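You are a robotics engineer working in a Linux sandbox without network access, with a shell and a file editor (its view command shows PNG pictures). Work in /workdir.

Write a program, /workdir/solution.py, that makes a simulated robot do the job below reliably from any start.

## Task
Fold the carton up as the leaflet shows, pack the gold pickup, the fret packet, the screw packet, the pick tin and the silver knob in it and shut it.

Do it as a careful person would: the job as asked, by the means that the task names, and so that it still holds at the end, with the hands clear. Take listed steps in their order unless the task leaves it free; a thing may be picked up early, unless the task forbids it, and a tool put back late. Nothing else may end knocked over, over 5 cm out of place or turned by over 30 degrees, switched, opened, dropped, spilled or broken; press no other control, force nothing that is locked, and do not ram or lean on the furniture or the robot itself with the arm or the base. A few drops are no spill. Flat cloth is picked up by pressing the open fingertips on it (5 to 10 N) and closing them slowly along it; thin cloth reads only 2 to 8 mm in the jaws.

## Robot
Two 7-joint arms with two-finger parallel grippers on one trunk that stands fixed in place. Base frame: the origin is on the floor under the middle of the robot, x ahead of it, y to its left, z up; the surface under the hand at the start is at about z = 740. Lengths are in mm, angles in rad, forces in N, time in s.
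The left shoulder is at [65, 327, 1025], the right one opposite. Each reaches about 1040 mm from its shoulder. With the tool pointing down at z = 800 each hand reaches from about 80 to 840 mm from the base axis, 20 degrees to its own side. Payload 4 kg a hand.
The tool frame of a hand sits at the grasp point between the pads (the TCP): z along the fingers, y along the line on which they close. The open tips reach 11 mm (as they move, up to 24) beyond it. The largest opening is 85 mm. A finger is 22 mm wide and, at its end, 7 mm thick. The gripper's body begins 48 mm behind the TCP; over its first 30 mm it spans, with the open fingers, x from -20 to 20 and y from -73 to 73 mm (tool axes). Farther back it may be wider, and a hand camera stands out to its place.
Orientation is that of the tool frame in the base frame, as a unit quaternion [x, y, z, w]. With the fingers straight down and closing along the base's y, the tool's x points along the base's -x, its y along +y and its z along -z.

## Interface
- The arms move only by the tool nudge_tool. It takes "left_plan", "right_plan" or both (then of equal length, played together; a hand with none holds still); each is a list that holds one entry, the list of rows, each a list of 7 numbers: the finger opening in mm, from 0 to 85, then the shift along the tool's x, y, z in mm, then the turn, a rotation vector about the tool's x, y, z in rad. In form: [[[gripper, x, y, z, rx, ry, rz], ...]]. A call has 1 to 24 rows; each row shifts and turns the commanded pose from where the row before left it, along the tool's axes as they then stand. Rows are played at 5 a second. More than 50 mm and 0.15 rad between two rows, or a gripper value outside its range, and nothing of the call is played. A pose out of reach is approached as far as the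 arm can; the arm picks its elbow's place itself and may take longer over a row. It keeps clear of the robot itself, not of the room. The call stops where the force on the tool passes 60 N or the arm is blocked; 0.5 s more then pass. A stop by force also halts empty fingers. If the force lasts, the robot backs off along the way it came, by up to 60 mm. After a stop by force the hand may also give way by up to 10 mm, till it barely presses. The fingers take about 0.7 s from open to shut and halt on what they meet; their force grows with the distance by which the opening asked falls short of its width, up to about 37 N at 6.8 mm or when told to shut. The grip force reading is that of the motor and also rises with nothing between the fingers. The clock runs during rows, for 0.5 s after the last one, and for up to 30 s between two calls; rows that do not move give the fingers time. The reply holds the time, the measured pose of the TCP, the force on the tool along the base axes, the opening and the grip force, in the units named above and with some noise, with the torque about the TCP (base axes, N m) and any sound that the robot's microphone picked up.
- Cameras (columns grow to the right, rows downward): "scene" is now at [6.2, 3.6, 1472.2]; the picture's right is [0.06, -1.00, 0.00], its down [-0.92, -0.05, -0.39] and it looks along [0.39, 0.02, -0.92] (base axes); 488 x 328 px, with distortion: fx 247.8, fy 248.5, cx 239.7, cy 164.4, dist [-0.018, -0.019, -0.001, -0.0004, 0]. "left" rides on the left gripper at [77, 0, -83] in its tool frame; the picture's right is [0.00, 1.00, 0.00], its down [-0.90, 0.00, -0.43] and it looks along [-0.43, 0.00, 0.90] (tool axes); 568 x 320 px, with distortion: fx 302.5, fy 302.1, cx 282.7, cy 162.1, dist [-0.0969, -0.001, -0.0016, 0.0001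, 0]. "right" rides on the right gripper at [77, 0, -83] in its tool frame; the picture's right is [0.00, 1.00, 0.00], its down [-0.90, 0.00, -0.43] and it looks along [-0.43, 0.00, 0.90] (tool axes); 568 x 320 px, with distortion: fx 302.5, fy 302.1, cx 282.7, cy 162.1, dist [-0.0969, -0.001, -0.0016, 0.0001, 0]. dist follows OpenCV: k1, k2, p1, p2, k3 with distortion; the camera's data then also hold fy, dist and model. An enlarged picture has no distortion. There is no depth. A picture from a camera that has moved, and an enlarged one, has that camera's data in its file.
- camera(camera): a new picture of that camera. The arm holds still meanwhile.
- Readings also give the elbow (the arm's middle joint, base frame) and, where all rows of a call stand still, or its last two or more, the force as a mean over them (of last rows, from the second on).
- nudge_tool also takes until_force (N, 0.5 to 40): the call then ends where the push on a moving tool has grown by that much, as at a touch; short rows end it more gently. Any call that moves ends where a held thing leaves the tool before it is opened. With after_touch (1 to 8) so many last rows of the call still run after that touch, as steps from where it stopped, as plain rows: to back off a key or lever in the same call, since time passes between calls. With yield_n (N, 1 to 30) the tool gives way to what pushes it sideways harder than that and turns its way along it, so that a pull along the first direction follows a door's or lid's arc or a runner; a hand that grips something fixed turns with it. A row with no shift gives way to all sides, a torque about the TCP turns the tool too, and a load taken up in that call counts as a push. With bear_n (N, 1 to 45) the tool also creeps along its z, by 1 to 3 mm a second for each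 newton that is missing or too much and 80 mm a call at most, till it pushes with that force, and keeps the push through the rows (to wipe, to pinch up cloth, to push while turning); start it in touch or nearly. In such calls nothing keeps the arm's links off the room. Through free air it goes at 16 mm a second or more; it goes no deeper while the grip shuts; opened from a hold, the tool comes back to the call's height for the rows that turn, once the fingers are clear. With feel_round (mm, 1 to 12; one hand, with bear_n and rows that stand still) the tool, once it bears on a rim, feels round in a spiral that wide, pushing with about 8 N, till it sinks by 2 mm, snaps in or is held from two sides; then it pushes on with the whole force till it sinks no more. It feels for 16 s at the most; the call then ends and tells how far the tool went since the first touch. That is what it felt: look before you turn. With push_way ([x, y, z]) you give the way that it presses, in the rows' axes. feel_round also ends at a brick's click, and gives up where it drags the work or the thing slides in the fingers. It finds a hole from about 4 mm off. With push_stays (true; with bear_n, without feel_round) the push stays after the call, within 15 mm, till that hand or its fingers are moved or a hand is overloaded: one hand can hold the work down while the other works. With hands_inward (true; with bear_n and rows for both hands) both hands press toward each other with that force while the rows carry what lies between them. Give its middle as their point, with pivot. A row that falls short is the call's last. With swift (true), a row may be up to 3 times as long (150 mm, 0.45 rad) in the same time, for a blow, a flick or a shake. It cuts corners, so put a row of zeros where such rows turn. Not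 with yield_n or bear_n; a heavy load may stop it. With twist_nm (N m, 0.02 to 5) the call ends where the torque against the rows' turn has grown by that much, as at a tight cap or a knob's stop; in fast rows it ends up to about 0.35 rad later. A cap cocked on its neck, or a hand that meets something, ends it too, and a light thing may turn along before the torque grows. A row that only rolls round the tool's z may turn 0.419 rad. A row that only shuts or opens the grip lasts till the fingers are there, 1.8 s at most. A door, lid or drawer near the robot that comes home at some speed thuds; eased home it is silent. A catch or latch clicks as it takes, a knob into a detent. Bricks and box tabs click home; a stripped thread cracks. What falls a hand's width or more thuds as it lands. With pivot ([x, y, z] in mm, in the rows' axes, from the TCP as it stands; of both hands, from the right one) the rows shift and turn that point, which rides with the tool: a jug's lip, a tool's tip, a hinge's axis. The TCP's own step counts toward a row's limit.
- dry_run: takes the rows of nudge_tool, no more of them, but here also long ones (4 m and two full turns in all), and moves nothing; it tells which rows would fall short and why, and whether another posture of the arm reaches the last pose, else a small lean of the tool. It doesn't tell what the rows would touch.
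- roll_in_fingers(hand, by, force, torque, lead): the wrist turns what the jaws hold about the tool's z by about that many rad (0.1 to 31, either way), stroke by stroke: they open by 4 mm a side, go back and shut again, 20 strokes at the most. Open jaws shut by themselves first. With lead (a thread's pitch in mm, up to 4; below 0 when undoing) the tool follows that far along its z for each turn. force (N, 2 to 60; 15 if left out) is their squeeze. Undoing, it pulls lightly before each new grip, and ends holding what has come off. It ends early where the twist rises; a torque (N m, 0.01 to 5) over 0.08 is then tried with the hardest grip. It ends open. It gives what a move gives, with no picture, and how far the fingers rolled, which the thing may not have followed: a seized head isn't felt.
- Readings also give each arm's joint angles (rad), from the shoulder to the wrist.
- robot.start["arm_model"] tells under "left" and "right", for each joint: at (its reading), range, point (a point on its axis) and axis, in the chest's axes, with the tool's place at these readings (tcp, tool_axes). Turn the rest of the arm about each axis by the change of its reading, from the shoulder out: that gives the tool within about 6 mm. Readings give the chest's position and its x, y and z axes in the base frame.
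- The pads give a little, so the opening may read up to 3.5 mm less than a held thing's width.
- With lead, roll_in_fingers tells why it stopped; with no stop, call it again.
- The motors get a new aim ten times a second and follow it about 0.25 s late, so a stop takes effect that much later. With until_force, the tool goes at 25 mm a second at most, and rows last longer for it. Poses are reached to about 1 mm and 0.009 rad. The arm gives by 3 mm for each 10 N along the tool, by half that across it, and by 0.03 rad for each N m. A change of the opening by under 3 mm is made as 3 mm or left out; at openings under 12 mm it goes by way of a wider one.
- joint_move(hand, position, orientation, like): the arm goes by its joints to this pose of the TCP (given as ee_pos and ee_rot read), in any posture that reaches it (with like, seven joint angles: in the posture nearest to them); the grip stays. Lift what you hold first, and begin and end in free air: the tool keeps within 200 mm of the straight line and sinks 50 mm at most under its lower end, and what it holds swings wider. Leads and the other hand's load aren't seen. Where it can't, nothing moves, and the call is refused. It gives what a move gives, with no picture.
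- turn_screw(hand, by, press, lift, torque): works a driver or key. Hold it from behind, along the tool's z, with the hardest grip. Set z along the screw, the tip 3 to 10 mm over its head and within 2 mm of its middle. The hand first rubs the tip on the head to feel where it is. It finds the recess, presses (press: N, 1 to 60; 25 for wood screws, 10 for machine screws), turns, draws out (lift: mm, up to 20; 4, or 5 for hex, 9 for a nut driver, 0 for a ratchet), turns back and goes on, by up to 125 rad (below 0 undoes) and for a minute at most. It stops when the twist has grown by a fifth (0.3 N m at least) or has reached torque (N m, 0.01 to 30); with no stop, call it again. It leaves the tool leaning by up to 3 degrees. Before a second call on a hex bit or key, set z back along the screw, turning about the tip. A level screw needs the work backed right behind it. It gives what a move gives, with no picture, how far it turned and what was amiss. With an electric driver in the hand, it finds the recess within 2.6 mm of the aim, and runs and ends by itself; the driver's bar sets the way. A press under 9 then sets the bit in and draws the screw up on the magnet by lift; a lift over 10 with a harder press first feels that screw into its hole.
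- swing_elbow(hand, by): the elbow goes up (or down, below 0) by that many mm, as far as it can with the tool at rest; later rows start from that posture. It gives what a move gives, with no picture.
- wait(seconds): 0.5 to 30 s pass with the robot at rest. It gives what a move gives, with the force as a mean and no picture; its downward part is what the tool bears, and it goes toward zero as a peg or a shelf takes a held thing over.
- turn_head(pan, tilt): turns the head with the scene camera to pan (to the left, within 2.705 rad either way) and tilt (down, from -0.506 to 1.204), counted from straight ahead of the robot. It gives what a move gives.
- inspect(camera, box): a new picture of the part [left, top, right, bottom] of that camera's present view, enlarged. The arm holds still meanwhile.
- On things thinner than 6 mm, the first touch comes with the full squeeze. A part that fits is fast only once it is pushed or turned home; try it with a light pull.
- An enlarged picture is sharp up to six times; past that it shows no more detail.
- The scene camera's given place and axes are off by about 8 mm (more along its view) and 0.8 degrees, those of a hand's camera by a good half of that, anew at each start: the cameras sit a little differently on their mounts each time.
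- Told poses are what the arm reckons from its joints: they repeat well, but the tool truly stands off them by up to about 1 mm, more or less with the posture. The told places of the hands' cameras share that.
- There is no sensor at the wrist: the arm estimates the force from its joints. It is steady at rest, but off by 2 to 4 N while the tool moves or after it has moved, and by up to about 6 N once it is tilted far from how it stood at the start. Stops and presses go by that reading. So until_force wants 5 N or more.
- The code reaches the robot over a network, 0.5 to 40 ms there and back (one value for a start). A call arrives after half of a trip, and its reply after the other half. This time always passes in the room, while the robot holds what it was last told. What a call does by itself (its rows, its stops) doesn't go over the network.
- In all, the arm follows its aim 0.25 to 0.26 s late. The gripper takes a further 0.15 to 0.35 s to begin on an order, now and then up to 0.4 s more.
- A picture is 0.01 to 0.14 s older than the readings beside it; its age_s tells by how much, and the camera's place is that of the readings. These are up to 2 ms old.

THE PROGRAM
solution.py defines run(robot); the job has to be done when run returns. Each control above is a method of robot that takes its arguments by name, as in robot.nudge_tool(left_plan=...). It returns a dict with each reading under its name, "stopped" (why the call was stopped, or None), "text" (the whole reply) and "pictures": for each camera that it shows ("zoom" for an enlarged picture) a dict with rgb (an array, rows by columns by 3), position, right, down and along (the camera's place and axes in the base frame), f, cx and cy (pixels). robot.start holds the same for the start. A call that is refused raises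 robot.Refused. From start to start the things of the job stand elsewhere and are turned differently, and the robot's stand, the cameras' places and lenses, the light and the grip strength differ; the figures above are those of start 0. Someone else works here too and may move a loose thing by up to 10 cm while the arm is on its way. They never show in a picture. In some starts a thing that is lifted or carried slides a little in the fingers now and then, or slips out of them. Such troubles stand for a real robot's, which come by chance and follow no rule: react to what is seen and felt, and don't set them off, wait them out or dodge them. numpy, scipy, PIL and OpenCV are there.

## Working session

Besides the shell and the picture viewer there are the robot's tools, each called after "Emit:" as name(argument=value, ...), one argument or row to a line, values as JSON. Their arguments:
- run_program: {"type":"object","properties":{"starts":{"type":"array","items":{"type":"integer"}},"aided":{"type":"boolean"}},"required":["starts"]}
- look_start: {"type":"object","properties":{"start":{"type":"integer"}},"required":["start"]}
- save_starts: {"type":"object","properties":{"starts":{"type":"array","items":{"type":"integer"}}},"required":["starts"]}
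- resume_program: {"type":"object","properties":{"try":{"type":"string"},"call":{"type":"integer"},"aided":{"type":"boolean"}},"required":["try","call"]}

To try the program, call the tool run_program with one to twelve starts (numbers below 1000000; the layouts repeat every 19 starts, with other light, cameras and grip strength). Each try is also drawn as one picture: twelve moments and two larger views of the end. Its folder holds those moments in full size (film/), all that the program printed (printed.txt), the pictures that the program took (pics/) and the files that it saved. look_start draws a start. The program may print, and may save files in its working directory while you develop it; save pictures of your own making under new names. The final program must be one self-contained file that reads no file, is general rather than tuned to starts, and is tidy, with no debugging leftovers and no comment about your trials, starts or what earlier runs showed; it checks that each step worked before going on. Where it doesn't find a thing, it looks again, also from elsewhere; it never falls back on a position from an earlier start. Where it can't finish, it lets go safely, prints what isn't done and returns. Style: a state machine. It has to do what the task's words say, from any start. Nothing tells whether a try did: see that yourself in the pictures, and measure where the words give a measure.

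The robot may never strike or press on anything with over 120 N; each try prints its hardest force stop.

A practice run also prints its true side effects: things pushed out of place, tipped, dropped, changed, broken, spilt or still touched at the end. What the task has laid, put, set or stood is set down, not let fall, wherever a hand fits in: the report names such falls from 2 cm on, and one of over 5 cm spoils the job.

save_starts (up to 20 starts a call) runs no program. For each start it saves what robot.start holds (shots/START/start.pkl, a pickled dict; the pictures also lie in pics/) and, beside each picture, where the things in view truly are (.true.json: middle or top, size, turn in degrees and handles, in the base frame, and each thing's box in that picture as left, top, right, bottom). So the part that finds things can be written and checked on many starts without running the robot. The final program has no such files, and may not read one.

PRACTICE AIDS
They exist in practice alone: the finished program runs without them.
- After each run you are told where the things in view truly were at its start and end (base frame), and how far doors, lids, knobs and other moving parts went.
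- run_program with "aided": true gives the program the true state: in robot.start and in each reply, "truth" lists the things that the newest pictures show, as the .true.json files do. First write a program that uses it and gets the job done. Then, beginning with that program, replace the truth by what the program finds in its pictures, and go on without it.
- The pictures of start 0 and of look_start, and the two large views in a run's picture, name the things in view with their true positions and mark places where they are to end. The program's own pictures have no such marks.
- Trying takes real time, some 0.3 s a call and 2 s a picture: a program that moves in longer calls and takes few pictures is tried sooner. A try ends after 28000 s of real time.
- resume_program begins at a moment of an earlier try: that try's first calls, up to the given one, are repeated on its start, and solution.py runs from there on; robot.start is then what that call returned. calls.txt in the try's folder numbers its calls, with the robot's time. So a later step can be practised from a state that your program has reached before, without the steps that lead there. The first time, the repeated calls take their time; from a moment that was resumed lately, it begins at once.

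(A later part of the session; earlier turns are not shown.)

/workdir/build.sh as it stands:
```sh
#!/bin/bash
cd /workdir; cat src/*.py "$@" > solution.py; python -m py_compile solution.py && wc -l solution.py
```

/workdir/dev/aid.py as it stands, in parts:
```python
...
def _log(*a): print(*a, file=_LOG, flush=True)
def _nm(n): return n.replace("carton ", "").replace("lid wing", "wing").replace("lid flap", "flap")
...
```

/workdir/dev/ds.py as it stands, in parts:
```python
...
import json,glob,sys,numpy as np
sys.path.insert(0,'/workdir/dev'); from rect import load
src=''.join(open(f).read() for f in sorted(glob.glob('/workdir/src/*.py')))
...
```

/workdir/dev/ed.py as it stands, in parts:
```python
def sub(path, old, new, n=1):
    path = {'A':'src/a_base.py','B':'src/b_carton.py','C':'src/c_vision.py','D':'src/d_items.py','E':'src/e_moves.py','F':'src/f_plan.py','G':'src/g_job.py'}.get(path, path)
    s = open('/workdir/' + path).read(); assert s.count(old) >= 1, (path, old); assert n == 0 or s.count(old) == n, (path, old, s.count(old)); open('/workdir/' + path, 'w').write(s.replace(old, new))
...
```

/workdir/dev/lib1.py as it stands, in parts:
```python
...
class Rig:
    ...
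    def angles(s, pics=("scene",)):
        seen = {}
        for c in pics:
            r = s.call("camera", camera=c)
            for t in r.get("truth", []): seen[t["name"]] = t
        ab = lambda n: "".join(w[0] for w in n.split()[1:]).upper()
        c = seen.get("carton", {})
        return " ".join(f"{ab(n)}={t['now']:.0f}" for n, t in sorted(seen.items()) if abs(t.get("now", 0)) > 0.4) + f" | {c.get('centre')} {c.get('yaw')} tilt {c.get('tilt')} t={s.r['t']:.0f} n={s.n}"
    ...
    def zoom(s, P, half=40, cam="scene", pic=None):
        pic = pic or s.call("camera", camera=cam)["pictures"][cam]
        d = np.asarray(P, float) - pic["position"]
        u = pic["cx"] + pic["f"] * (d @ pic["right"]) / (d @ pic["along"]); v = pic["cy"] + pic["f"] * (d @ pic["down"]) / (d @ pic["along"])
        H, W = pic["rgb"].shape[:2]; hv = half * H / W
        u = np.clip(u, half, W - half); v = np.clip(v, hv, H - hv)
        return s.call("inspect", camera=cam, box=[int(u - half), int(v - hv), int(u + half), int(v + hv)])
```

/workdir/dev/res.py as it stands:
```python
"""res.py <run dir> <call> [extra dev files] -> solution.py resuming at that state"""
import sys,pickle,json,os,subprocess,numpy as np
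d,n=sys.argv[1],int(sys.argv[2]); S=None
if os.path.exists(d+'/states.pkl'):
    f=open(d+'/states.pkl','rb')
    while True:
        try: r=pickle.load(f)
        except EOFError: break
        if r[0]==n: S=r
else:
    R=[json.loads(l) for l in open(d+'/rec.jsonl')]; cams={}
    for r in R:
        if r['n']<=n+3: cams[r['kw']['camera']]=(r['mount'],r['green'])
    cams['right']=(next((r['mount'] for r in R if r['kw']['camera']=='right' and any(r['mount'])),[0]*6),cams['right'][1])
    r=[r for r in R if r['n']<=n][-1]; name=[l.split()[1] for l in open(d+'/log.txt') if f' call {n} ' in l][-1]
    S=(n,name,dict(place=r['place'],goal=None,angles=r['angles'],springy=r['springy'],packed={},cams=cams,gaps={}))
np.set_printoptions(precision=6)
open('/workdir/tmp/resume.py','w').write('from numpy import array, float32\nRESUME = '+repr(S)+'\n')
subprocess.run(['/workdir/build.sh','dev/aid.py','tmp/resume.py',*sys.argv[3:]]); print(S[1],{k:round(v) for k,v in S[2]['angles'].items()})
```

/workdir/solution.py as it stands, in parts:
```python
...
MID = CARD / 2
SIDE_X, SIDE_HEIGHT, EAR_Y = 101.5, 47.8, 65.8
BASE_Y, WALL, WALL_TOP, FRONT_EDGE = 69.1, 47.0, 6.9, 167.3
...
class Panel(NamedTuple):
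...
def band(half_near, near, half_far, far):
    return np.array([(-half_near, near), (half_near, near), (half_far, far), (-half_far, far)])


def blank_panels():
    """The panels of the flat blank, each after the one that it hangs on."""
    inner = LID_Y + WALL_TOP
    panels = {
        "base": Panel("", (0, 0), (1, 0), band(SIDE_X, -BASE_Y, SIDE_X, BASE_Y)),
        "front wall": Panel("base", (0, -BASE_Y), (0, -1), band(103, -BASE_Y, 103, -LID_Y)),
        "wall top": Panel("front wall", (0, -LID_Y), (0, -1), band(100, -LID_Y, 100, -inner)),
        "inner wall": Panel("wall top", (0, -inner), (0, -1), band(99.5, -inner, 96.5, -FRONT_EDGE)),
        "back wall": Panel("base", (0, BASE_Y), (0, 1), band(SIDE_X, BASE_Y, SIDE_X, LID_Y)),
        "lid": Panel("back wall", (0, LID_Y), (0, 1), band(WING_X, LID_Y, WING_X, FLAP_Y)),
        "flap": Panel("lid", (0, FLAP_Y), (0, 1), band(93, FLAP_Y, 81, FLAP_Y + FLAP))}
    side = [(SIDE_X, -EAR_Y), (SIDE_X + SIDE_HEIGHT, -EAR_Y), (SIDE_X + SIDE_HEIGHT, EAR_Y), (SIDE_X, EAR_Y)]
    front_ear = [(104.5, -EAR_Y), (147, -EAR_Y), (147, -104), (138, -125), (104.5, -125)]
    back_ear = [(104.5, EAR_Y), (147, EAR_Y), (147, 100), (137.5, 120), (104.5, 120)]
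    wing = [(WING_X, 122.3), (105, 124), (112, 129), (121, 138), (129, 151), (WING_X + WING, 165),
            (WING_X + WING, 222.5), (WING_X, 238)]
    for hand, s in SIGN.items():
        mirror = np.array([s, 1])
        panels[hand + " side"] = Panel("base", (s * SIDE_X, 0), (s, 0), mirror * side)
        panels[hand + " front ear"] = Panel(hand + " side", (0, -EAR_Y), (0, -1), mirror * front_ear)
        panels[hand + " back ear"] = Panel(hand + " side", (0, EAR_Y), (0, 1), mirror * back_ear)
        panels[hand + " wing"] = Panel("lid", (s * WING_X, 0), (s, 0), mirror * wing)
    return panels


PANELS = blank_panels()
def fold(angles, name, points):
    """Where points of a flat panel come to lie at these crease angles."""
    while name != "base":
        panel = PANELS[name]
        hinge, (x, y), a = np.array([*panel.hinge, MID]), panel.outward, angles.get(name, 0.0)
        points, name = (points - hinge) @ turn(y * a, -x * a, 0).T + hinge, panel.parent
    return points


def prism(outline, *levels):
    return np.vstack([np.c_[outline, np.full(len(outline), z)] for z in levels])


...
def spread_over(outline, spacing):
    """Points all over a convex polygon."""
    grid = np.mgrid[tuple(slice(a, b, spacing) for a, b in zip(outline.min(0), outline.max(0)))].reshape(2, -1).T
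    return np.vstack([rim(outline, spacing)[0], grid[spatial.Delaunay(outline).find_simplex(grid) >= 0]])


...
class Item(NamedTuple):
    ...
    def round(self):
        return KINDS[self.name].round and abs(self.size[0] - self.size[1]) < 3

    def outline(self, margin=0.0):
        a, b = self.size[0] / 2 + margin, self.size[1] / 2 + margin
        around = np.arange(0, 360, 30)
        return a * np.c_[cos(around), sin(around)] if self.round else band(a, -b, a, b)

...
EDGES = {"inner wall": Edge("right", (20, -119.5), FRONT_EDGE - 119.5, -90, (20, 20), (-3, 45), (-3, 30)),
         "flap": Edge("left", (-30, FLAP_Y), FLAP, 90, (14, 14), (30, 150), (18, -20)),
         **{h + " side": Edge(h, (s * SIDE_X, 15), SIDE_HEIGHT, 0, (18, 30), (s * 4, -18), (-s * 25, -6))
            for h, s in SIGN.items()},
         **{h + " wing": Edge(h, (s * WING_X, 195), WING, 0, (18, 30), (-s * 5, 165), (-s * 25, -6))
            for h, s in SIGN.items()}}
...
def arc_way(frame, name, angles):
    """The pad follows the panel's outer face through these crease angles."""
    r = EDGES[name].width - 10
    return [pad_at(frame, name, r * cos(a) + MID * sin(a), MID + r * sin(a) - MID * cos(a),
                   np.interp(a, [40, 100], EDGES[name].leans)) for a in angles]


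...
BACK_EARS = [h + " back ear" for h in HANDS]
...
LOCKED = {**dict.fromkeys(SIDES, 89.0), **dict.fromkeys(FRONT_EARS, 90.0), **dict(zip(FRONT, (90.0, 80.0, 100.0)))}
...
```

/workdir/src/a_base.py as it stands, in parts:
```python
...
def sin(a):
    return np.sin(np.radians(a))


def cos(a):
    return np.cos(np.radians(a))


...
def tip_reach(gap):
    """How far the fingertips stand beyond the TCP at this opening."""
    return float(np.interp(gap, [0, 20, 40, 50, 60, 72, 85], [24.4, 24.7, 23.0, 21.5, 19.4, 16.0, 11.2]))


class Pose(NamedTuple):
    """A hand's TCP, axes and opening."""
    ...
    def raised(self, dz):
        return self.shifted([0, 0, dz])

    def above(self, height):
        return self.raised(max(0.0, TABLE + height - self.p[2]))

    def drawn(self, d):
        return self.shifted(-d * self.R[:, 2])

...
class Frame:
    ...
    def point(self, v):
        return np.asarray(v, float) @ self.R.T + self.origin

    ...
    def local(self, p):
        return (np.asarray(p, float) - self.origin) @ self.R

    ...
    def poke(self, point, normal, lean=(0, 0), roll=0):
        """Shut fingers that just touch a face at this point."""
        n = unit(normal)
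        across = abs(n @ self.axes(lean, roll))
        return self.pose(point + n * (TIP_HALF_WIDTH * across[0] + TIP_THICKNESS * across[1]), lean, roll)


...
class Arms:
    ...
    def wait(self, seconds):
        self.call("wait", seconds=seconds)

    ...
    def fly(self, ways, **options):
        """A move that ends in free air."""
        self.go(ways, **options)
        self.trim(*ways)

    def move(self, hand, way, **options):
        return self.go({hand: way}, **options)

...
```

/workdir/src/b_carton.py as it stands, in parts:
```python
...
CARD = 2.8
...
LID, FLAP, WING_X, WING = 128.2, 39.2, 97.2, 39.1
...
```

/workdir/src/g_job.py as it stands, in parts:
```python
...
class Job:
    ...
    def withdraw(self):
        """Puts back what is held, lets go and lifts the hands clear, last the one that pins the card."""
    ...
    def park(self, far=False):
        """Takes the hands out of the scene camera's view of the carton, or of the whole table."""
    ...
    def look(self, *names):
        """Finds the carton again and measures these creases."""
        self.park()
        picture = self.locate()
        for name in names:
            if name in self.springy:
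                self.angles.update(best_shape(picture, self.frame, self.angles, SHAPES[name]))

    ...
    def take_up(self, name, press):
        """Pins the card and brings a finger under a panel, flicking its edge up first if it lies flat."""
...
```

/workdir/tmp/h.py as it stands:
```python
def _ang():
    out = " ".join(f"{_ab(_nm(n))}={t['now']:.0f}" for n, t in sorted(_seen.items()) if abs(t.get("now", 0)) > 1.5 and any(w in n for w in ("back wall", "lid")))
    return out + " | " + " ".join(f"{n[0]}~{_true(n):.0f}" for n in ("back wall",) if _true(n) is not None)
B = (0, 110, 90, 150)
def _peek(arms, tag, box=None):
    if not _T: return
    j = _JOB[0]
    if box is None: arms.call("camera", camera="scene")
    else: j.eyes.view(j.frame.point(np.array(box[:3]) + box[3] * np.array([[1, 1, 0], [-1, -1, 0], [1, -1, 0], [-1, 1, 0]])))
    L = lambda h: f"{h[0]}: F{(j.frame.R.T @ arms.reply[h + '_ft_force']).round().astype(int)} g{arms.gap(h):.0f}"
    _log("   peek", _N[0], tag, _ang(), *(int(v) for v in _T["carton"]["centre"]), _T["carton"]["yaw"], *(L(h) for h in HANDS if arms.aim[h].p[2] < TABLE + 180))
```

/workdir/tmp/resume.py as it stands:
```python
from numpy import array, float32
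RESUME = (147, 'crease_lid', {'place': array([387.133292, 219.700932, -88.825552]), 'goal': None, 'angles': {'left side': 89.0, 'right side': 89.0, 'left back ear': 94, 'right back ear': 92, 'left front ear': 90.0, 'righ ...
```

```bash
cd /workdir; cat src/c_vision.py; cat runs/072_start125/log.txt
```

```text
# ---------------------------------------------------------------- pictures

class Camera:
    """What has been learnt about a camera: its true seat on the mount and how it renders the table."""

    def __init__(self, spread):
        self.mount, self.spread, self.green = np.zeros(6), np.repeat(spread, 3), None


class Picture:
    def __init__(self, data, camera):
        self.data, self.camera = data, camera
        self.axes = np.array([data["right"], data["down"], data["along"]], float)
        rgb = cv2.GaussianBlur(np.asarray(data["rgb"], np.float32), (0, 0), 0.7) + 4
        self.light = rgb.sum(2)
        red, green, blue = cv2.split(np.log(rgb))
        tone = np.dstack([green - red, green - blue])
        if camera.green is None:
            camera.green = self.commonest_green(tone)
        self.tone = tone - camera.green
        self.table = np.hypot(self.tone[..., 0] / 0.13, self.tone[..., 1] / 0.16) < 1
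        self.card = np.hypot((self.tone[..., 0] + 0.41) / 0.17, (self.tone[..., 1] - 0.07) / 0.2) < 1

    @staticmethod
    def commonest_green(tone):
        a, b = tone.reshape(-1, 2).T
        counts, across, down = np.histogram2d(a, b, 50, [[0.04, 0.54], [0.1, 0.6]])
        i, j = np.unravel_index(ndimage.gaussian_filter(counts, 2).argmax(), counts.shape)
        return np.array([across[i], down[j]], np.float32) + 0.005

    def seat(self, mount=None):
        mount = self.camera.mount if mount is None else mount
        return self.data["position"] + mount[:3] @ self.axes, turn(*mount[3:]) @ self.axes

    def project(self, points, mount=None):
        position, axes = self.seat(mount)
        d = (points - position) @ axes.T
        x, y = np.moveaxis(d[..., :2] / np.maximum(d[..., 2:], 1), -1, 0)
        k1, k2, p1, p2, k3 = self.data.get("dist", np.zeros(5))
        r = np.minimum(x * x + y * y, 2)
        x, y = x * k + 2 * p1 * x * y + p2 * (r + 2 * x * x), y * k + p1 * (r + 2 * y * y) + 2 * p2 * x * y
        return np.stack([self.data["cx"] + self.data["f"] * x,
                         self.data["cy"] + self.data.get("fy", self.data["f"]) * y], -1)

    def cast(self, points, height=0.0):
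        """Where the rays through these points meet a level plane over the table."""
        position = self.seat()[0]
        return position + (points - position) * (TABLE + height - position[2]) / (points[..., 2:] - position[2])

    def ground(self, pixel, height):
        """The point at this height over the table that a pixel shows."""
        position, axes = self.seat()
        aim = np.array(pixel, float)
        for _ in range(4):
            point = position + np.r_[(aim - [self.data["cx"], self.data["cy"]]) / self.data["f"], 1] @ axes * 100
            aim += pixel - self.project(point)
        return self.cast(point, height)

    def scale(self, point):
        """Pixels to the mm at a point."""
        position, axes = self.seat()
        return self.data["f"] / ((point - position) @ axes[2])

    @staticmethod
    def sample(image, pixels, outside=0.0):
        return cv2.remap(image.astype(np.float32), pixels.astype(np.float32), None, cv2.INTER_LINEAR,
                         borderValue=outside)

    def cover(self, solids):
        """The mask of convex solids given by their corners."""
        return hulls(self.table.shape, [self.project(s) for s in solids])


def hulls(shape, polygons):
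    mask = np.zeros(shape, np.uint8)
    for corners in polygons:
        hull = cv2.convexHull(np.round(16 * np.clip(corners, -1e4, 1e4)).astype(np.int32))
        cv2.fillConvexPoly(mask, hull, 1, shift=4)
    return mask


CELL = 4.0
GRID_X, GRID_Y = np.arange(100, 1100, CELL), np.arange(-640, 640, CELL)
GRID = np.stack(np.broadcast_arrays(GRID_X[:, None], GRID_Y, TABLE), -1)


def cells(points):
    """Column and row of points in the table's grid."""
    return (points[..., 1::-1] - [GRID_Y[0], GRID_X[0]]) / CELL


def search_carton(picture, angles, guess, yaws):
    """The place at which the carton's shape best matches the card seen against the table."""
    seen = picture.sample(picture.card * 1.0 - picture.table, picture.project(GRID))
    half, best = 90, (-np.inf, None)
    seen = np.pad(seen, half)
    for yaw in yaws:
        frame = Frame(*guess[:2], yaw)
        shape = hulls((2 * half + 1,) * 2,
                      [cells(picture.cast(frame.point(s))) - cells(frame.origin) + half for s in slabs(angles)])
        template = 2.0 * shape - cv2.dilate(shape, np.ones((11, 11), np.uint8))
        _, score, _, (j, i) = cv2.minMaxLoc(cv2.matchTemplate(seen, template.astype(np.float32), cv2.TM_CCORR))
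        best = max(best, (score / abs(template).sum(), (GRID_X[i], GRID_Y[j], yaw)))
    return np.array(best[1], float), best[0]


def outline_marks(picture, frame, angles, names, span):
    """Pairs points on the outline of these panels with the border of the table's colour nearby.

    Gives the points in the carton's frame, the pixels found, the outward normals and the number sought.
    """
    points, normals = [], []
    for name in names:
        flat, ways = rim(PANELS[name].outline, 5)
        low, high, ahead = (fold(angles, name, prism(p, z)) for p, z in ((flat, 0), (flat, CARD), (flat + ways, 0)))
        a, b, c = (picture.project(frame.point(p)) for p in (low, high, ahead))
        across = (c - a)[:, ::-1] * [1, -1] / np.linalg.norm(c - a + 1e-9, axis=1, keepdims=True)
        for n in (across, -across):
            points.append(np.where(((b - a) * n).sum(1, keepdims=True) > 0, high, low))
            normals.append(n)
    points, normals = np.vstack(points), np.vstack(normals)
    pixels, scale = picture.project(frame.point(points)), picture.scale(frame.origin)
    cover = picture.cover([frame.point(s) for s in slabs(angles)])
    beyond = pixels[:, None] + normals[:, None] * np.array([[2.0], [2 + 3 * scale], [2 + 6 * scale]])
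    outer = picture.sample(cover, beyond, 1).max(1) < 0.5
    points, normals, pixels = points[outer], normals[outer], pixels[outer]
    if not len(points):
        return points, pixels, normals, 0

    steps = np.arange(-round(span * scale) - 4, round(span * scale) + 4.1, 0.5)
    line = pixels[:, None] + steps[:, None] * normals[:, None]
    greenness = np.clip(picture.sample(picture.tone[..., 0], line), -0.5, 0.1)
    rise = ndimage.gaussian_filter1d(greenness, 2, order=1)
    table, card = picture.sample(picture.table, line), picture.sample(picture.card, line)
    rise *= (np.roll(table, -6, 1) > 0.5) & (np.roll(np.maximum(card, greenness < -0.25), 6, 1) > 0.5)
    rise[:, :7] = rise[:, -7:] = 0
    found = rise.max(1) > 0.02
    peak = np.clip(rise - 0.6 * rise.max(1, keepdims=True), 0, None)
    peak *= abs(np.arange(len(steps)) - rise.argmax(1)[:, None]) < 5
    offset = peak[found] @ steps / peak[found].sum(1)
    return points[found], pixels[found] + offset[:, None] * normals[found], normals[found], len(found)


def fit_outline(pictures, place, angles, names=tuple(PANELS), free_place=True, free_mount=False, spans=(12, 5, 3)):
    """Fits the carton's place, the camera's seat or both to the outline in pictures of one camera.

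    Gives the place and the share of the outline that was met within 2 mm.
    """
    camera = pictures[0].camera
    values = np.r_[place, camera.mount, 0.0]
    free = np.r_[[free_place] * 3, [free_mount] * 6, True]

    def misses(v):
        frame = Frame(*v[:3])
        return np.concatenate([((p.project(frame.point(points), v[3:9]) - pixels) * normals).sum(1)
                               / p.scale(frame.origin) + v[9] for p, (points, pixels, normals, _) in zip(pictures, marks)])

    def residuals(x):
        values[free] = x
        miss = misses(values)
        return np.r_[miss / (1 + (miss / (span / 4)) ** 2) ** 0.25 / 2, values[3:9] / camera.spread, values[9],
                     (values[:3] - place) / 100]

    for span in spans:
        marks = [outline_marks(p, Frame(*values[:3]), angles, names, span) for p in pictures]
        values[free] = optimize.least_squares(residuals, values[free], method="trf", x_scale="jac", max_nfev=15).x
        camera.mount = values[3:9].copy()
    return values[:3], (abs(misses(values)) < 2).sum() / max(20, sum(m[3] for m in marks))


def paint(picture, frame, angles, names, canvas):
    """Draws panels into a picture of labels and one of nearness. Panels that lie in one plane share a label."""
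    labels, nearest = canvas
    for name in names:
        root = name
        while root != "base" and abs(angles.get(root, 0)) < 8:
            root = PANELS[root].parent
        corners = frame.point(fold(angles, name, prism(PANELS[name].outline, 0, CARD)))
        pixels, nearness = picture.project(corners), picture.scale(corners)
        low, high = (np.clip(p, 0, labels.shape[::-1]).astype(int) for p in (pixels.min(0), pixels.max(0) + 2))
        window = np.s_[low[1]:high[1], low[0]:high[0]]
        if (high <= low).any():
            continue
        rows, columns = np.ogrid[window]
        whole = np.arange(len(corners))
        for part, label in zip([whole, *np.split(whole, 2)], np.array([100, 1, 1]) + list(PANELS).index(root)):
            a, b, c = np.linalg.lstsq(np.c_[pixels[part], np.ones(len(part))], nearness[part], rcond=None)[0]
            near = np.clip(a * columns + b * rows + c, nearness.min(), nearness.max())
            shown = (hulls(near.shape, [pixels[part] - low]) > 0) & (near > nearest[window])
            labels[window][shown], nearest[window][shown] = label, near[shown]
    return canvas


def best_shape(picture, frame, angles, shapes):
    """Of these settings of some creases, the one whose edges and outline best match the picture."""
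    moving = []
    for name, panel in PANELS.items():
        if name in shapes[0] or panel.parent in moving:
            moving.append(name)
    blank = np.zeros(picture.light.shape, np.uint8), np.zeros(picture.light.shape)
    still = paint(picture, frame, angles, [name for name in PANELS if name not in moving], blank)
    shading, hue = (ndimage.gaussian_gradient_magnitude(i, 0.7) for i in (np.log(picture.light), picture.tone[..., 0]))
    edges = np.minimum(np.maximum(shading * ~picture.table, hue) / 0.07, 1) - 0.3
    card = 0.2 * (picture.card * 1.0 - picture.table)

    def score(shape):
        labels = paint(picture, frame, {**angles, **shape}, moving, [layer.copy() for layer in still])[0]
        lines = cv2.morphologyEx(labels, cv2.MORPH_GRADIENT, np.ones((2, 2), np.uint8))
        return edges[lines > 0].sum() + card[labels > 0].sum()

    return max(shapes, key=score)


class Eyes:
    def __init__(self, arms):
        self.arms, self.whole = arms, None
        self.cameras = {"scene": Camera([6.0, 0.7]), "left": Camera([4.0, 0.4]), "right": Camera([4.0, 0.4])}

    def shoot(self, name):
        return Picture(self.arms.call("camera", camera=name)["pictures"][name], self.cameras[name])

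    def turn_head(self, pan, tilt):
        self.arms.call("turn_head", pan=pan, tilt=tilt)
        self.whole = self.shoot("scene")

    def view(self, points, tiles=1):
        """An enlarged scene picture round these points, put together from tiles by tiles parts."""
        limit = np.array(self.whole.table.shape[::-1])
        pixels = np.clip(self.whole.project(points), 0, limit)
        size = limit * np.clip(np.ptp(pixels, axis=0) / limit, 0.2, 1).max()
        corner = np.clip((pixels.min(0) + pixels.max(0) - size) / 2, 0, limit - size)
        parts = []
        for index in np.ndindex(tiles, tiles):
            box = np.r_[corner + size * index / tiles - 3, corner + size * np.add(index, 1) / tiles + 3]
            box = np.clip(box, 0, np.r_[limit, limit]).astype(int).tolist()
            parts.append(self.arms.call("inspect", camera="scene", box=box)["pictures"]["zoom"])
        return Picture(self.stitch(parts), self.cameras["scene"])

    @staticmethod
    def stitch(parts):
        f = parts[0]["f"]
        starts = np.array([[-p["cx"], -p["cy"]] for p in parts]) * [[f / p["f"]] for p in parts]
        ends = starts + [np.array(p["rgb"].shape[1::-1]) * f / p["f"] for p in parts]
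        low = starts.min(0)
        canvas = np.zeros((*(ends.max(0) - low).astype(int)[::-1], 3), np.uint8)
        for part, start in zip(parts, starts):
            cv2.warpAffine(np.asarray(part["rgb"], np.uint8), np.c_[np.eye(2) * f / part["f"], start - low],
                           canvas.shape[1::-1], canvas, borderMode=cv2.BORDER_TRANSPARENT)
        return {**parts[0], "rgb": canvas, "cx": -low[0], "cy": -low[1]}

   post 149 [-74  43 -90 110  45  76 150] [ 68  23  42 101 -17  63 160] 
   fit [387.2 219.7 -88.8] share 1.00 err [-0.8 -0.3  0.2] tilt 0 |  | 
   pin 152 right (5, 165) [-4.1 -4.3 19. ] [ 38  61  -7  67 -19  33 155] [ 351. -109. 1233.]
   peek 157 pinched LW=55 | b~-0 390 223 742 -89.0 l: F[-5  2  0] g3 r: F[ 0  1 15] g0
   peek 160 20 BW=17 LW=55 L=3 | b~17 390 222 742 -89.0 l: F[-3  2 -5] g3 r: F[ 4 -3 21] g0
   peek 162 45 BW=44 LW=55 | b~44 390 222 742 -89.0 l: F[-3  4 -4] g3 r: F[ 2 -4 21] g0
   peek 164 65 BW=64 LW=55 | b~64 390 222 742 -89.0 l: F[-4  3 -4] g3 r: F[ 3 -4 21] g0
   peek 166 88 BW=88 LW=49 | b~88 388 223 742 -88.0 l: F[-5  5 -4] g3 r: F[ 3 -4 20] g0
   post 171 [-73  52 -99 110  52  84 142] [ 51  20  17 100  -7  61 148] 
   fit [390.9 217.1 -90.7] share 1.00 err [-0.1  0.1  0.3] tilt 0 | LW=30 | 
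   peek 173 rest LW=30 |  391 217 741 -91.0
== next 173
   force 174 pin:1339 < _pn:1882 < exp_wing:1933 < _main:1957 {'left': 41, 'right': 1}
   pin 174 left (-5, 20) [-4.4  7.9 40.4] [-47  70 -74 139 108  45  81] [ 320.  624. 1177.]
   force 175 _mv2:1886 < exp_wing:1934 < _main:1957 {'left': 41, 'right': 2}
   peek 176 behind BW=40 | b~40 391 217 741 -91.0 l: F[-6 -4 40] g0 r: F[0 0 2] g84
   force 177 _mv2:1886 < exp_wing:1935 < _main:1957 {'left': 41, 'right': 2}
   peek 178 upright BW=81 L=5 | b~81 391 217 741 -91.0 l: F[-6 -4 40] g0 r: F[-1  2  0] g84
   force 179 _mv2:1886 < exp_wing:1936 < _main:1957 {'left': 41, 'right': 2}
   peek 180 pinch BW=76 L=12 RW=14 | b~76 391 217 741 -91.0 l: F[-6 -4 40] g0 r: F[-1 -1  1] g3
   force 181 _mv2:1886 < exp_wing:1937 < _main:1957 {'left': 40, 'right': 3}
   peek 182 rolled BW=76 L=13 RW=112 | b~76 392 217 741 -91.0 l: F[-5 -3 40] g0 r: F[ 3 -2  1] g3
   force 183 _mv2:1886 < exp_wing:1938 < _main:1957 {'left': 41, 'right': 2}
   force 184 _mv2:1886 < exp_wing:1938 < _main:1957 {'left': 42, 'right': 1}
   peek 185 astride BW=41 RW=60 | b~41 392 217 741 -91.0 l: F[-7 -2 41] g0 r: F[0 1 0] g85
   force 186 _mv2:1886 < exp_wing:1941 < _main:1957 {'left': 41, 'right': 2}
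   peek 187 90 BW=41 RW=60 | b~41 392 217 741 -91.0 l: F[-6 -2 40] g0 r: F[-1  1  1] g44
   force 188 _mv2:1886 < exp_wing:1941 < _main:1957 {'left': 41, 'right': 1}
   peek 189 126 BW=41 RW=60 | b~41 392 216 741 -91.0 l: F[-6 -2 40] g0 r: F[-1  0 -1] g29
   force 190 _mv2:1886 < exp_wing:1941 < _main:1957 {'left': 41, 'right': 1}
   peek 191 163 BW=41 RW=60 | b~41 392 216 741 -91.0 l: F[-6 -2 40] g0 r: F[ 1  1 -1] g10
   joints 193 _mv2:1886 < exp_wing:1943 < _main:1957 right [ 26.  72.   6.  10. -29. 110. 115.]
   force 193 _mv2:1886 < exp_wing:1943 < _main:1957 {'left': 40, 'right': 2}
   force 194 _mv2:1886 < withdraw:1210 < exp_wing:1944 < _main:1957 {'left': 40, 'right': 2}
   post 196 [ -71   55 -102  110   54   88  139] [ 44  21   8  99  -3  61 145] 
   fit [388.3 220.1 -91.5] share 1.00 err [-0.7 -0.9  0.5] tilt 0 | LW=30 RW=60 | 
   peek 198 rest LW=30 RW=60 |  389 221 741 -92.0
== next 198
   pin 199 right (5, 20) [-4.  -7.2 26.2] [ 63  49   7  95  -9  11 127] [ 210.  -48. 1299.]
   joints 211 _mv2:1886 < withdraw:1210 < exp_wing:1944 < _main:1957 left [-23.  68. -68.  31.  43. 117. 137.]
   joints 212 _mv2:1886 < withdraw:1210 < exp_wing:1944 < _main:1957 left [-23.  68. -68.  31.  43. 117. 137.]
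   > 213 fly:196 < park:1232 < _pk:1872 < look:1273 < exp_wing:1944 < left hand out of reach, approached as far as the arm can: row 3 (row 3: joint 6 at its end (1 is at the shoulder); short by 21.0 mm and 0.017 rad)
   joints 213 fly:196 < park:1232 < _pk:1872 < look:1273 < exp_wing:1944 < left [-16.  61.  -7.  25.  -3. 117. 159.]
   joints 214 fly:196 < park:1232 < _pk:1872 < look:1273 < exp_wing:1944 < left [-67.  23. -62. 110.  23.  61. 175.]
   post 214 [-67  23 -62 110  23  61 175] [ 49  20  15 100  -6  61 148] 
   fit [388.  220.  -90.8] share 0.99 err [-0.   0.   0.2] tilt 0 | LW=30 RW=60 | 
   peek 216 rest LW=30 RW=60 |  388 220 741 -91.0
== next 216
   pin 217 right (45, -15) [-1.8 -0.4 25.2] [ 57  45   1 102 -21  10 142] [ 226.  -81. 1321.]
   peek 219 landed BW=32 LW=30 L=-2 | b~32 389 220 742 -91.0 l: F[-1 -1  1] g71 r: F[ 0 -2 26] g0
   peek 221 closed BW=32 LW=30 L=-2 | b~32 389 220 742 -91.0 l: F[-1  0  0] g4 r: F[-2 -3 26] g0
   peek 223 bent BW=32 LW=30 L=-2 | b~32 389 220 743 -91.0 l: F[-1 -1  0] g4 r: F[-1 -2 26] g0
   joints 226 fly:196 < park:1232 < _pk:1872 < look:1273 < exp_flap:1955 < left [-67.  23. -62. 110.  23.  61. 175.]
   post 226 [-67  23 -62 110  23  61 175] [ 52  21  19 100  -8  61 149] 
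   fit [383.5 207.8 -90.6] share 1.00 err [-0.5 -0.2  0.4] tilt 0 | LW=30 RW=60 | 
   peek 228 rest LW=30 RW=60 |  384 208 741 -91.0
   peek 229 end LW=30 RW=60 |  384 208 741 -91.0
```

View /workdir/start0/pics/000_scene.png

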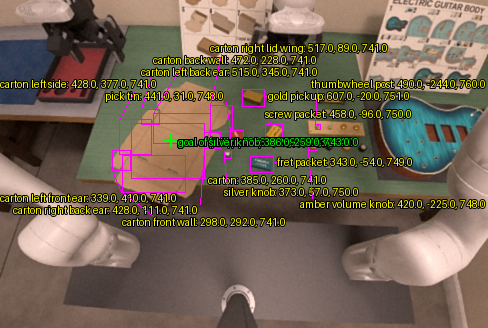

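```bash
cd /workdir; ls -t tmp | head -60; ls pics | head; ls dev; ls runs | head -20
```

```text
m.png
resume.py
x.py
w.py
h.py
log.txt
rec.jsonl
states.pkl
items.pkl
o2
o1
creases.pkl
a.png
cal.pkl
m2.png
all1.png
all0.png
b.png
s0.png
aid.py
chk.py
clear.py
col.py
ds.py
e1.py
e10.py
e11.py
e12.py
e13.py
e14.py
e15.py
e16.py
e17.py
e18.py
e19.py
e2.py
e20.py
e21.py
e3.py
e4.py
e5.py
e6.py
e7.py
e8.py
e9.py
ed.py
kin.py
lagl.py
lib0.py
lib1.py
mock.py
mock2.py
mock3.py
mont.py
opt.py
paths.py
rect.py
res.py
s1.py
t1.py
t10.py
t11.py
t12.py
t2.py
t3.py
t4.py
t5.py
t6.py
t7.py
t8.py
t9.py
top.py
x1.py
x2.py
x3.py
x4.py
x5.py
x6.py
x7.py
002_start11
003_start11
004_start14
005_start14
006_start14
006_start33
007_start14
008_start14
009_start14
010_start14
011_start14
012_start14
013_start14
014_start14
015_start14
016_start14
017_start14
018_start14
019_start14
020_start14
```

```bash
cd /workdir; ls runs/002_start11/pics runs/003_start11/pics | head -40; ls pics; grep -l -i leaflet dev/*.py | head
```

```text
runs/002_start11/pics:
000_left.json
000_left.png
000_right.json
000_right.png
000_scene.json
000_scene.png
002_scene.json
002_scene.png

runs/003_start11/pics:
000_left.json
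000_left.png
000_right.json
000_right.png
000_scene.json
000_scene.png
002_zoom.json
002_zoom.png
003_zoom.json
003_zoom.png
004_zoom.json
004_zoom.png
005_zoom.json
005_zoom.png
006_zoom.json
006_zoom.png
007_zoom.json
007_zoom.png
008_zoom.json
008_zoom.png
```

```bash
cd /workdir; python -c "
from PIL import Image
import glob
fs=sorted(glob.glob('runs/003_start11/pics/*zoom.png'))
ims=[Image.open(f) for f in fs]
print([i.size for i in ims])
w,h=ims[0].size
M=Image.new('RGB',(w*3//1,h*3//1))
for k,i in enumerate(ims): M.paste(i,((k%3)*w,(k//3)*h))
M=M.resize((1700,int(1700*M.size[1]/M.size[0])))
M.save('tmp/m.png')
"
```

```text
[(488, 327), (488, 327), (488, 327), (488, 327), (488, 327), (488, 327), (488, 327)]
```

View /workdir/tmp/m.png

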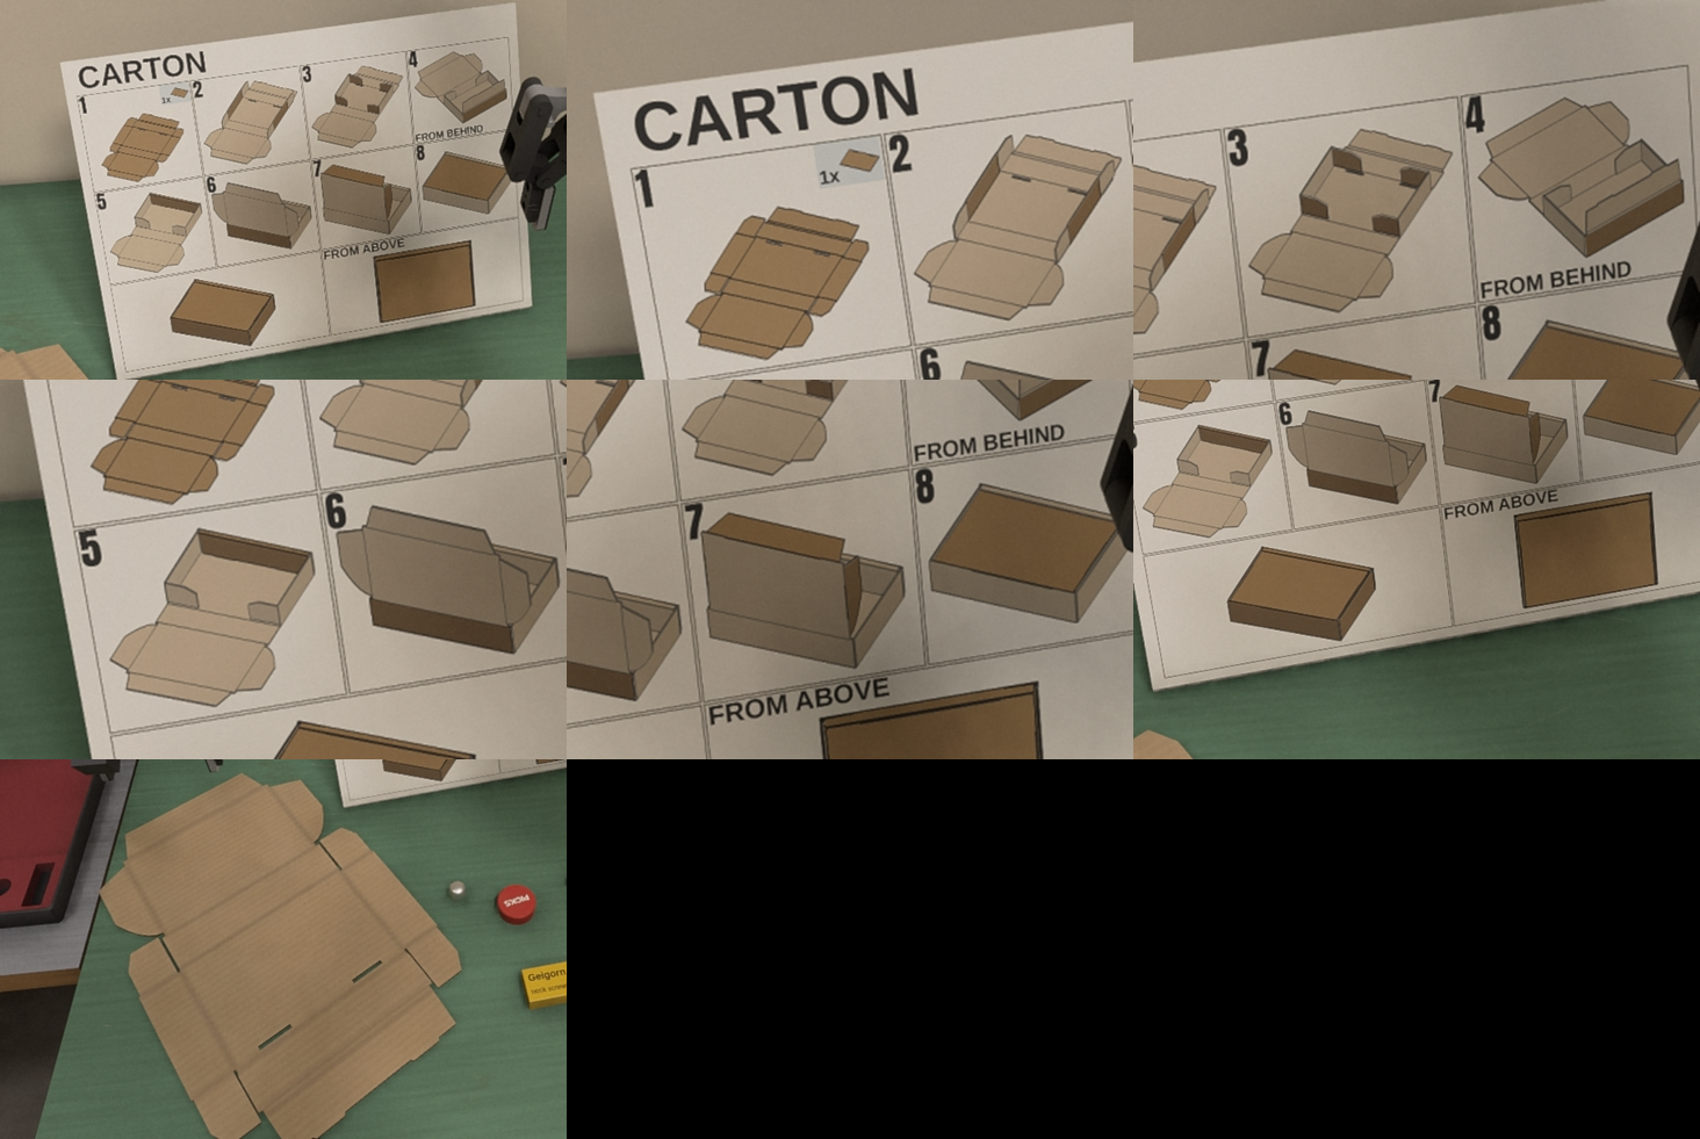

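```bash
cd /workdir; cat dev/ed.py; cat dev/mont.py; python - <<'E'
import sys; sys.path.insert(0,'/workdir/dev')
from ed import *
sub('B', '"base": Panel("", (0, 0), (1, 0), band(SIDE_X, -BASE_Y, SIDE_X, BASE_Y)),', '"base": Panel("", (0, BASE_Y), (0, -1), band(SIDE_X, -BASE_Y, SIDE_X, BASE_Y)),')
sub('B', '''    """Where points of a flat panel come to lie at these crease angles."""
    while name != "base":''', '''    """Where points of a flat panel come to lie at these crease angles. That of the base rocks the carton back."""
    while name:''')
E
./build.sh; cat > tmp/c1.py <<'E'
import sys; sys.path.insert(0,'/workdir')
from solution import *
np.set_printoptions(precision=1,suppress=True)
def com(A):
    m=0;c=0
    for n,p in PANELS.items():
        pts=spread_over(p.outline,2)
        ar=cv2.contourArea(p.outline.astype(np.float32)); m+=ar; c=c+ar*fold(A,n,prism(pts,MID)).mean(0)
    return c/m
A={**LOCKED,**dict.fromkeys(BACK_EARS,90)}
for bw in (30,36,42,48):
  for ex in ({}, {"flap":48,"left wing":90,"right wing":90}):
    print(bw, bool(ex), [ (t, (com({**A,**ex,"back wall":bw,"base":t})[1:]-[BASE_Y,0]).round(1).tolist()) for t in (0,bw//2,bw)])
E
python tmp/c1.py
```

```text
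def sub(path, old, new, n=1):
    path = {'A':'src/a_base.py','B':'src/b_carton.py','C':'src/c_vision.py','D':'src/d_items.py','E':'src/e_moves.py','F':'src/f_plan.py','G':'src/g_job.py'}.get(path, path)
    s = open('/workdir/' + path).read(); assert s.count(old) >= 1, (path, old); assert n == 0 or s.count(old) == n, (path, old, s.count(old)); open('/workdir/' + path, 'w').write(s.replace(old, new))
def between(path, a, b, new):
    path = {'A':'src/a_base.py','B':'src/b_carton.py','C':'src/c_vision.py','D':'src/d_items.py','E':'src/e_moves.py','F':'src/f_plan.py','G':'src/g_job.py'}.get(path, path)
    s = open('/workdir/' + path).read(); i = s.index(a); j = s.index(b, i) if b else len(s); open('/workdir/' + path, 'w').write(s[:i] + new + s[j:])
import sys,glob
from PIL import Image, ImageDraw
def mont(fs,out,cols=3,scale=1.0):
    ims=[Image.open(f).convert('RGB') for f in fs]
    ims=[i.resize((int(i.width*scale),int(i.height*scale)),Image.LANCZOS) if scale!=1 else i for i in ims]
    w=max(i.width for i in ims); h=max(i.height for i in ims)
    W=Image.new('RGB',(w*min(cols,len(ims)),h*((len(ims)+cols-1)//cols)))
    for k,(im,f) in enumerate(zip(ims,fs)):
        ImageDraw.Draw(im).text((3,3),f.split('/')[-1][:-4],fill=(255,255,0))
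        W.paste(im,(k%cols*w,k//cols*h))
    W.save(out)
if __name__=='__main__':
    run=sys.argv[1]
    d=sorted(glob.glob('/workdir/runs/*'))[-1] if run=='last' else sorted(glob.glob(f'/workdir/runs/{run}*'))[-1]
    pats=sys.argv[2].split(',')
    fs=sorted(set(f for p in pats for f in glob.glob(f'{d}/pics/{p}.png')))
    cols=int(sys.argv[3]) if len(sys.argv)>3 else 3
    sc=float(sys.argv[4]) if len(sys.argv)>4 else 1
    if len(sys.argv)>5:
        a,b=sys.argv[5].split(':'); fs=fs[int(a) if a else None:int(b) if b else None]
    mont(fs,'/workdir/tmp/m.png',cols,sc); print(d,len(fs))
1754 solution.py
30 False [(0, [-14.4, 32.0]), (15, [-6.0, 34.7]), (30, [2.8, 35.1])]
30 True [(0, [-15.6, 33.4]), (15, [-6.8, 36.4]), (30, [2.5, 36.9])]
36 False [(0, [-16.9, 35.8]), (18, [-5.4, 39.3]), (36, [6.6, 39.1])]
36 True [(0, [-18.3, 37.1]), (18, [-6.3, 41.0]), (36, [6.2, 41.0])]
42 False [(0, [-19.7, 39.3]), (21, [-4.8, 43.9]), (42, [10.7, 42.8])]
42 True [(0, [-21.3, 40.5]), (21, [-5.8, 45.5]), (42, [10.3, 44.6])]
48 False [(0, [-23.0, 42.5]), (24, [-4.2, 48.3]), (48, [15.2, 46.0])]
48 True [(0, [-24.6, 43.5]), (24, [-5.3, 49.9]), (48, [14.8, 47.8])]
```

```bash
cd /workdir; cat > tmp/w.py <<'E'
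def at_wing(frame, back, wing, outer=0.0, inner=0.0, slant=28):
    tip = np.array([-WING_X - 16, 186, MID + (inner - outer) / 2])
    origin, behind, inside = fold({"back wall": back, "left wing": wing}, "left wing",
                                  tip + np.array([[0, 0, 0], [-cos(slant), sin(slant), 0], [0, 0, 1]]))
    y, z, gap = inside - origin, origin - behind, outer + inner
    return Pose(frame.point(origin - z * tip_reach(gap)), frame.R @ np.c_[np.cross(y, z), y, z], gap)
def _lid():
    S = {_nm(n): t for n, t in _seen.items()}
    j = _JOB[0]
    return " ".join(f"{n}:{j.frame.local(S[n]['pivot'])}" for n in ("back wall", "lid", "flap", "front wall") if n in S and "pivot" in S[n]) + f" tilt {_T['carton']['tilt']}"
def exp_raise(j):
    frame, arms = j.frame, j.arms
    EDGES["left wing"] = EDGES["left wing"]._replace(roll=180)
    j.take_up("left wing", 10)
    arms.move("left", arc_way(frame, "left wing", [30, 45]) + [at_wing(frame, 0, 55, 0, 30, 10), at_wing(frame, 0, 55, 0, 30)] + [at_wing(frame, 0, 55)] * 4)
    down = [frame.poke(np.array([35, -10, CARD + z]), [0, 0, 1], (20, -15)) for z in (90, 12, *np.linspace(5, -14, 5), -14)]
    arms.move("right", [arms.aim["right"].raised(20), arms.aim["right"].raised(100)] + down)
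    arms.move("left", [at_wing(frame, b, 55) for b in np.linspace(8, 88, 11)])
    arms.wait(8)
    arms.move("left", [at_wing(frame, b, 55) for b in (80, 72, 64, 56, 48)] + [at_wing(frame, 48, w) for w in (70, 85, 100, 112, 112, 112)]); _peek(arms, "rolled", B)
    arms.move("left", [at_wing(frame, 46, w) for w in (95, 80, 62)] + [at_wing(frame, 44, 62, 12, 12)] * 3 + [at_wing(frame, 44, 62, 12, 12).drawn(50)])
    j.withdraw(); j.angles.update({"back wall": 43, "lid": 0, "left wing": 60}); j.springy.update(("back wall", "lid")); j.look(); _peek(arms, "rest", B); _log(_lid())
    EDGES["left wing"] = EDGES["left wing"]._replace(roll=0)
def rock(j, start, end):
    frame, arms, wing = j.frame, j.arms, j.angles["left wing"]
    wide = at_wing(frame, start, wing, 13, 13)
    arms.fly({"left": [wide.drawn(60).above(215), wide.drawn(50), wide.drawn(50)]})
    arms.move("left", [wide] + [at_wing(frame, start, wing)] * 4); _peek(arms, "pinched", B)
    arms.move("left", [at_wing(frame, b, wing) for b in np.linspace(start, end, 10)]); _peek(arms, "rocked", B)
    wide = at_wing(frame, end, wing, 7, 13)
    arms.move("left", [wide] * 3 + [wide.drawn(50)])
    j.withdraw(); j.park(); _peek(arms, "rest", B); _log(_lid())
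E
cat > tmp/x.py <<'E'
def _main(j, state):
    j.look(); exp_raise(j); _log("== next", _N[0]); rock(j, 43, 0); j.arms.wait(20); _peek(j.arms, "later", B); _log(_lid())
E
python dev/res.py runs/064_start125 147 tmp/h.py tmp/w.py tmp/x.py
```

```text
1936 solution.py
crease_lid {'left side': 89, 'right side': 89, 'left back ear': 94, 'right back ear': 92, 'left front ear': 90, 'right front ear': 90, 'front wall': 90, 'wall top': 80, 'inner wall': 100}
```

Emit:
resume_program(
  try="064_start125",
  call=147,
  aided=true,
)

```text
start 125: the program ran to its end; ended at 422 s after 42 calls; force stops 0; side effects: none; picture: runs/073_start125/film.png
truly, at the start (base frame, mm): carton middle [431.0, 157.0, 741.0], turned -57.0 degrees; gold pickup middle [485.0, -200.0, 751.0], turned 147.0 degrees; carton inside top [433.0, 158.0, 743.0], turned -57.0 degrees; fret packet middle [347.0, -183.0, 749.0], turned -162.0 degrees; screw packet middle [368.0, -115.0, 750.0], turned -85.0 degrees; pick tin middle [469.0, -96.0, 748.0], turned 103.0 degrees; silver knob middle [494.0, -30.0, 750.0], turned -160.0 degrees; carton lid middle [583.0, 255.0, 741.0], turned to -0.0 degrees (shut 90.0, open 0.0); carton back wall middle [509.0, 207.0, 741.0], turned to -0.0 degrees (shut 90.0, open 0.0); carton left lid wing middle [523.0, 353.0, 741.0], turned to 0.0 degrees (shut 90.0, open 0.0); carton left back ear middle [441.0, 312.0, 741.0], turned to 0.0 degrees (shut 90.0, open 0.0); carton lid flap middle [653.0, 300.0, 741.0], turned to 0.0 degrees (shut 90.0, open 0.0); thumbwheel post middle [440.0, -394.0, 760.0], turned -90.0 degrees; carton right lid wing middle [647.0, 160.0, 741.0], turned to 0.0 degrees (shut 90.0, open 0.0); carton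 right back ear middle [576.0, 102.0, 741.0], turned to 0.0 degrees (shut 90.0, open 0.0); amber volume knob middle [370.0, -375.0, 748.0], turned -90.0 degrees
truly, at the end (base frame, mm): carton middle [401.0, 216.0, 781.0], turned -89.0 degrees; gold pickup middle [485.0, -200.0, 751.0], turned 147.0 degrees; carton inside top [404.0, 216.0, 781.0], turned -89.0 degrees; fret packet middle [347.0, -183.0, 749.0], turned -162.0 degrees; screw packet middle [368.0, -115.0, 750.0], turned -85.0 degrees; pick tin middle [469.0, -96.0, 748.0], turned 103.0 degrees; silver knob middle [494.0, -30.0, 750.0], turned -160.0 degrees; carton left side middle [414.0, 318.0, 801.0], turned to 89.2 degrees (shut 90.0, open 0.0); carton right side middle [416.0, 114.0, 801.0], turned to 88.9 degrees (shut 90.0, open 0.0); carton right front ear middle [362.0, 143.0, 839.0], turned to 89.6 degrees (shut 90.0, open 0.0); carton wall top middle [375.0, 216.0, 858.0], turned to 85.6 degrees (shut 90.0, open 0.0); carton left back ear middle [466.0, 292.0, 764.0], turned to 95.6 degrees (shut 90.0, open 0.0); carton front wall middle [358.0, 215.0, 840.0], turned to 89.4 degrees (shut 90.0, open 0.0); carton inner wall middle [365.0, 216.0, 837.0], turned to 93.5 degrees (shut 90.0, open 0.0); carton left lid wing middle [571.0, 324.0, 757.0], turned to 56.8 degrees (shut 90.0, open 0.0); carton right back ear middle [468.0, 141.0, 764.0], turned to 94.1 degrees (shut 90.0, open 0.0)
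truly, parts that move: carton lid turns from 90 (shut) to 0 (open) degrees: -0 at the start, -2.8 to 0.1 on the way, -1.7 at the end; carton back wall turns from 90 (shut) to 0 (open) degrees: -0 at the start, -0.1 to 85.6 on the way, 36.4 at the end; carton left lid wing turns from 90 (shut) to 0 (open) degrees: 0 at the start, 0 to 111.5 on the way, 56.8 at the end; carton left back ear turns from 90 (shut) to 0 (open) degrees: 0 at the start, 0 to 96 on the way, 95.6 at the end; carton lid flap turns from 90 (shut) to 0 (open) degrees: 0 at the start, 0 to 1 on the way, 1 at the end; carton right lid wing turns from 90 (shut) to 0 (open) degrees: 0 at the start, 0 to 0.2 on the way, 0.2 at the end; carton right back ear turns from 90 (shut) to 0 (open) degrees: 0 at the start, 0 to 94.6 on the way, 94.1 at the end; carton left side turns from 90 (shut) to 0 (open) degrees: 89.2 at the start, 89.2 to 89.2 on the way, 89.2 at the end
154s LW=57 |  {}
```

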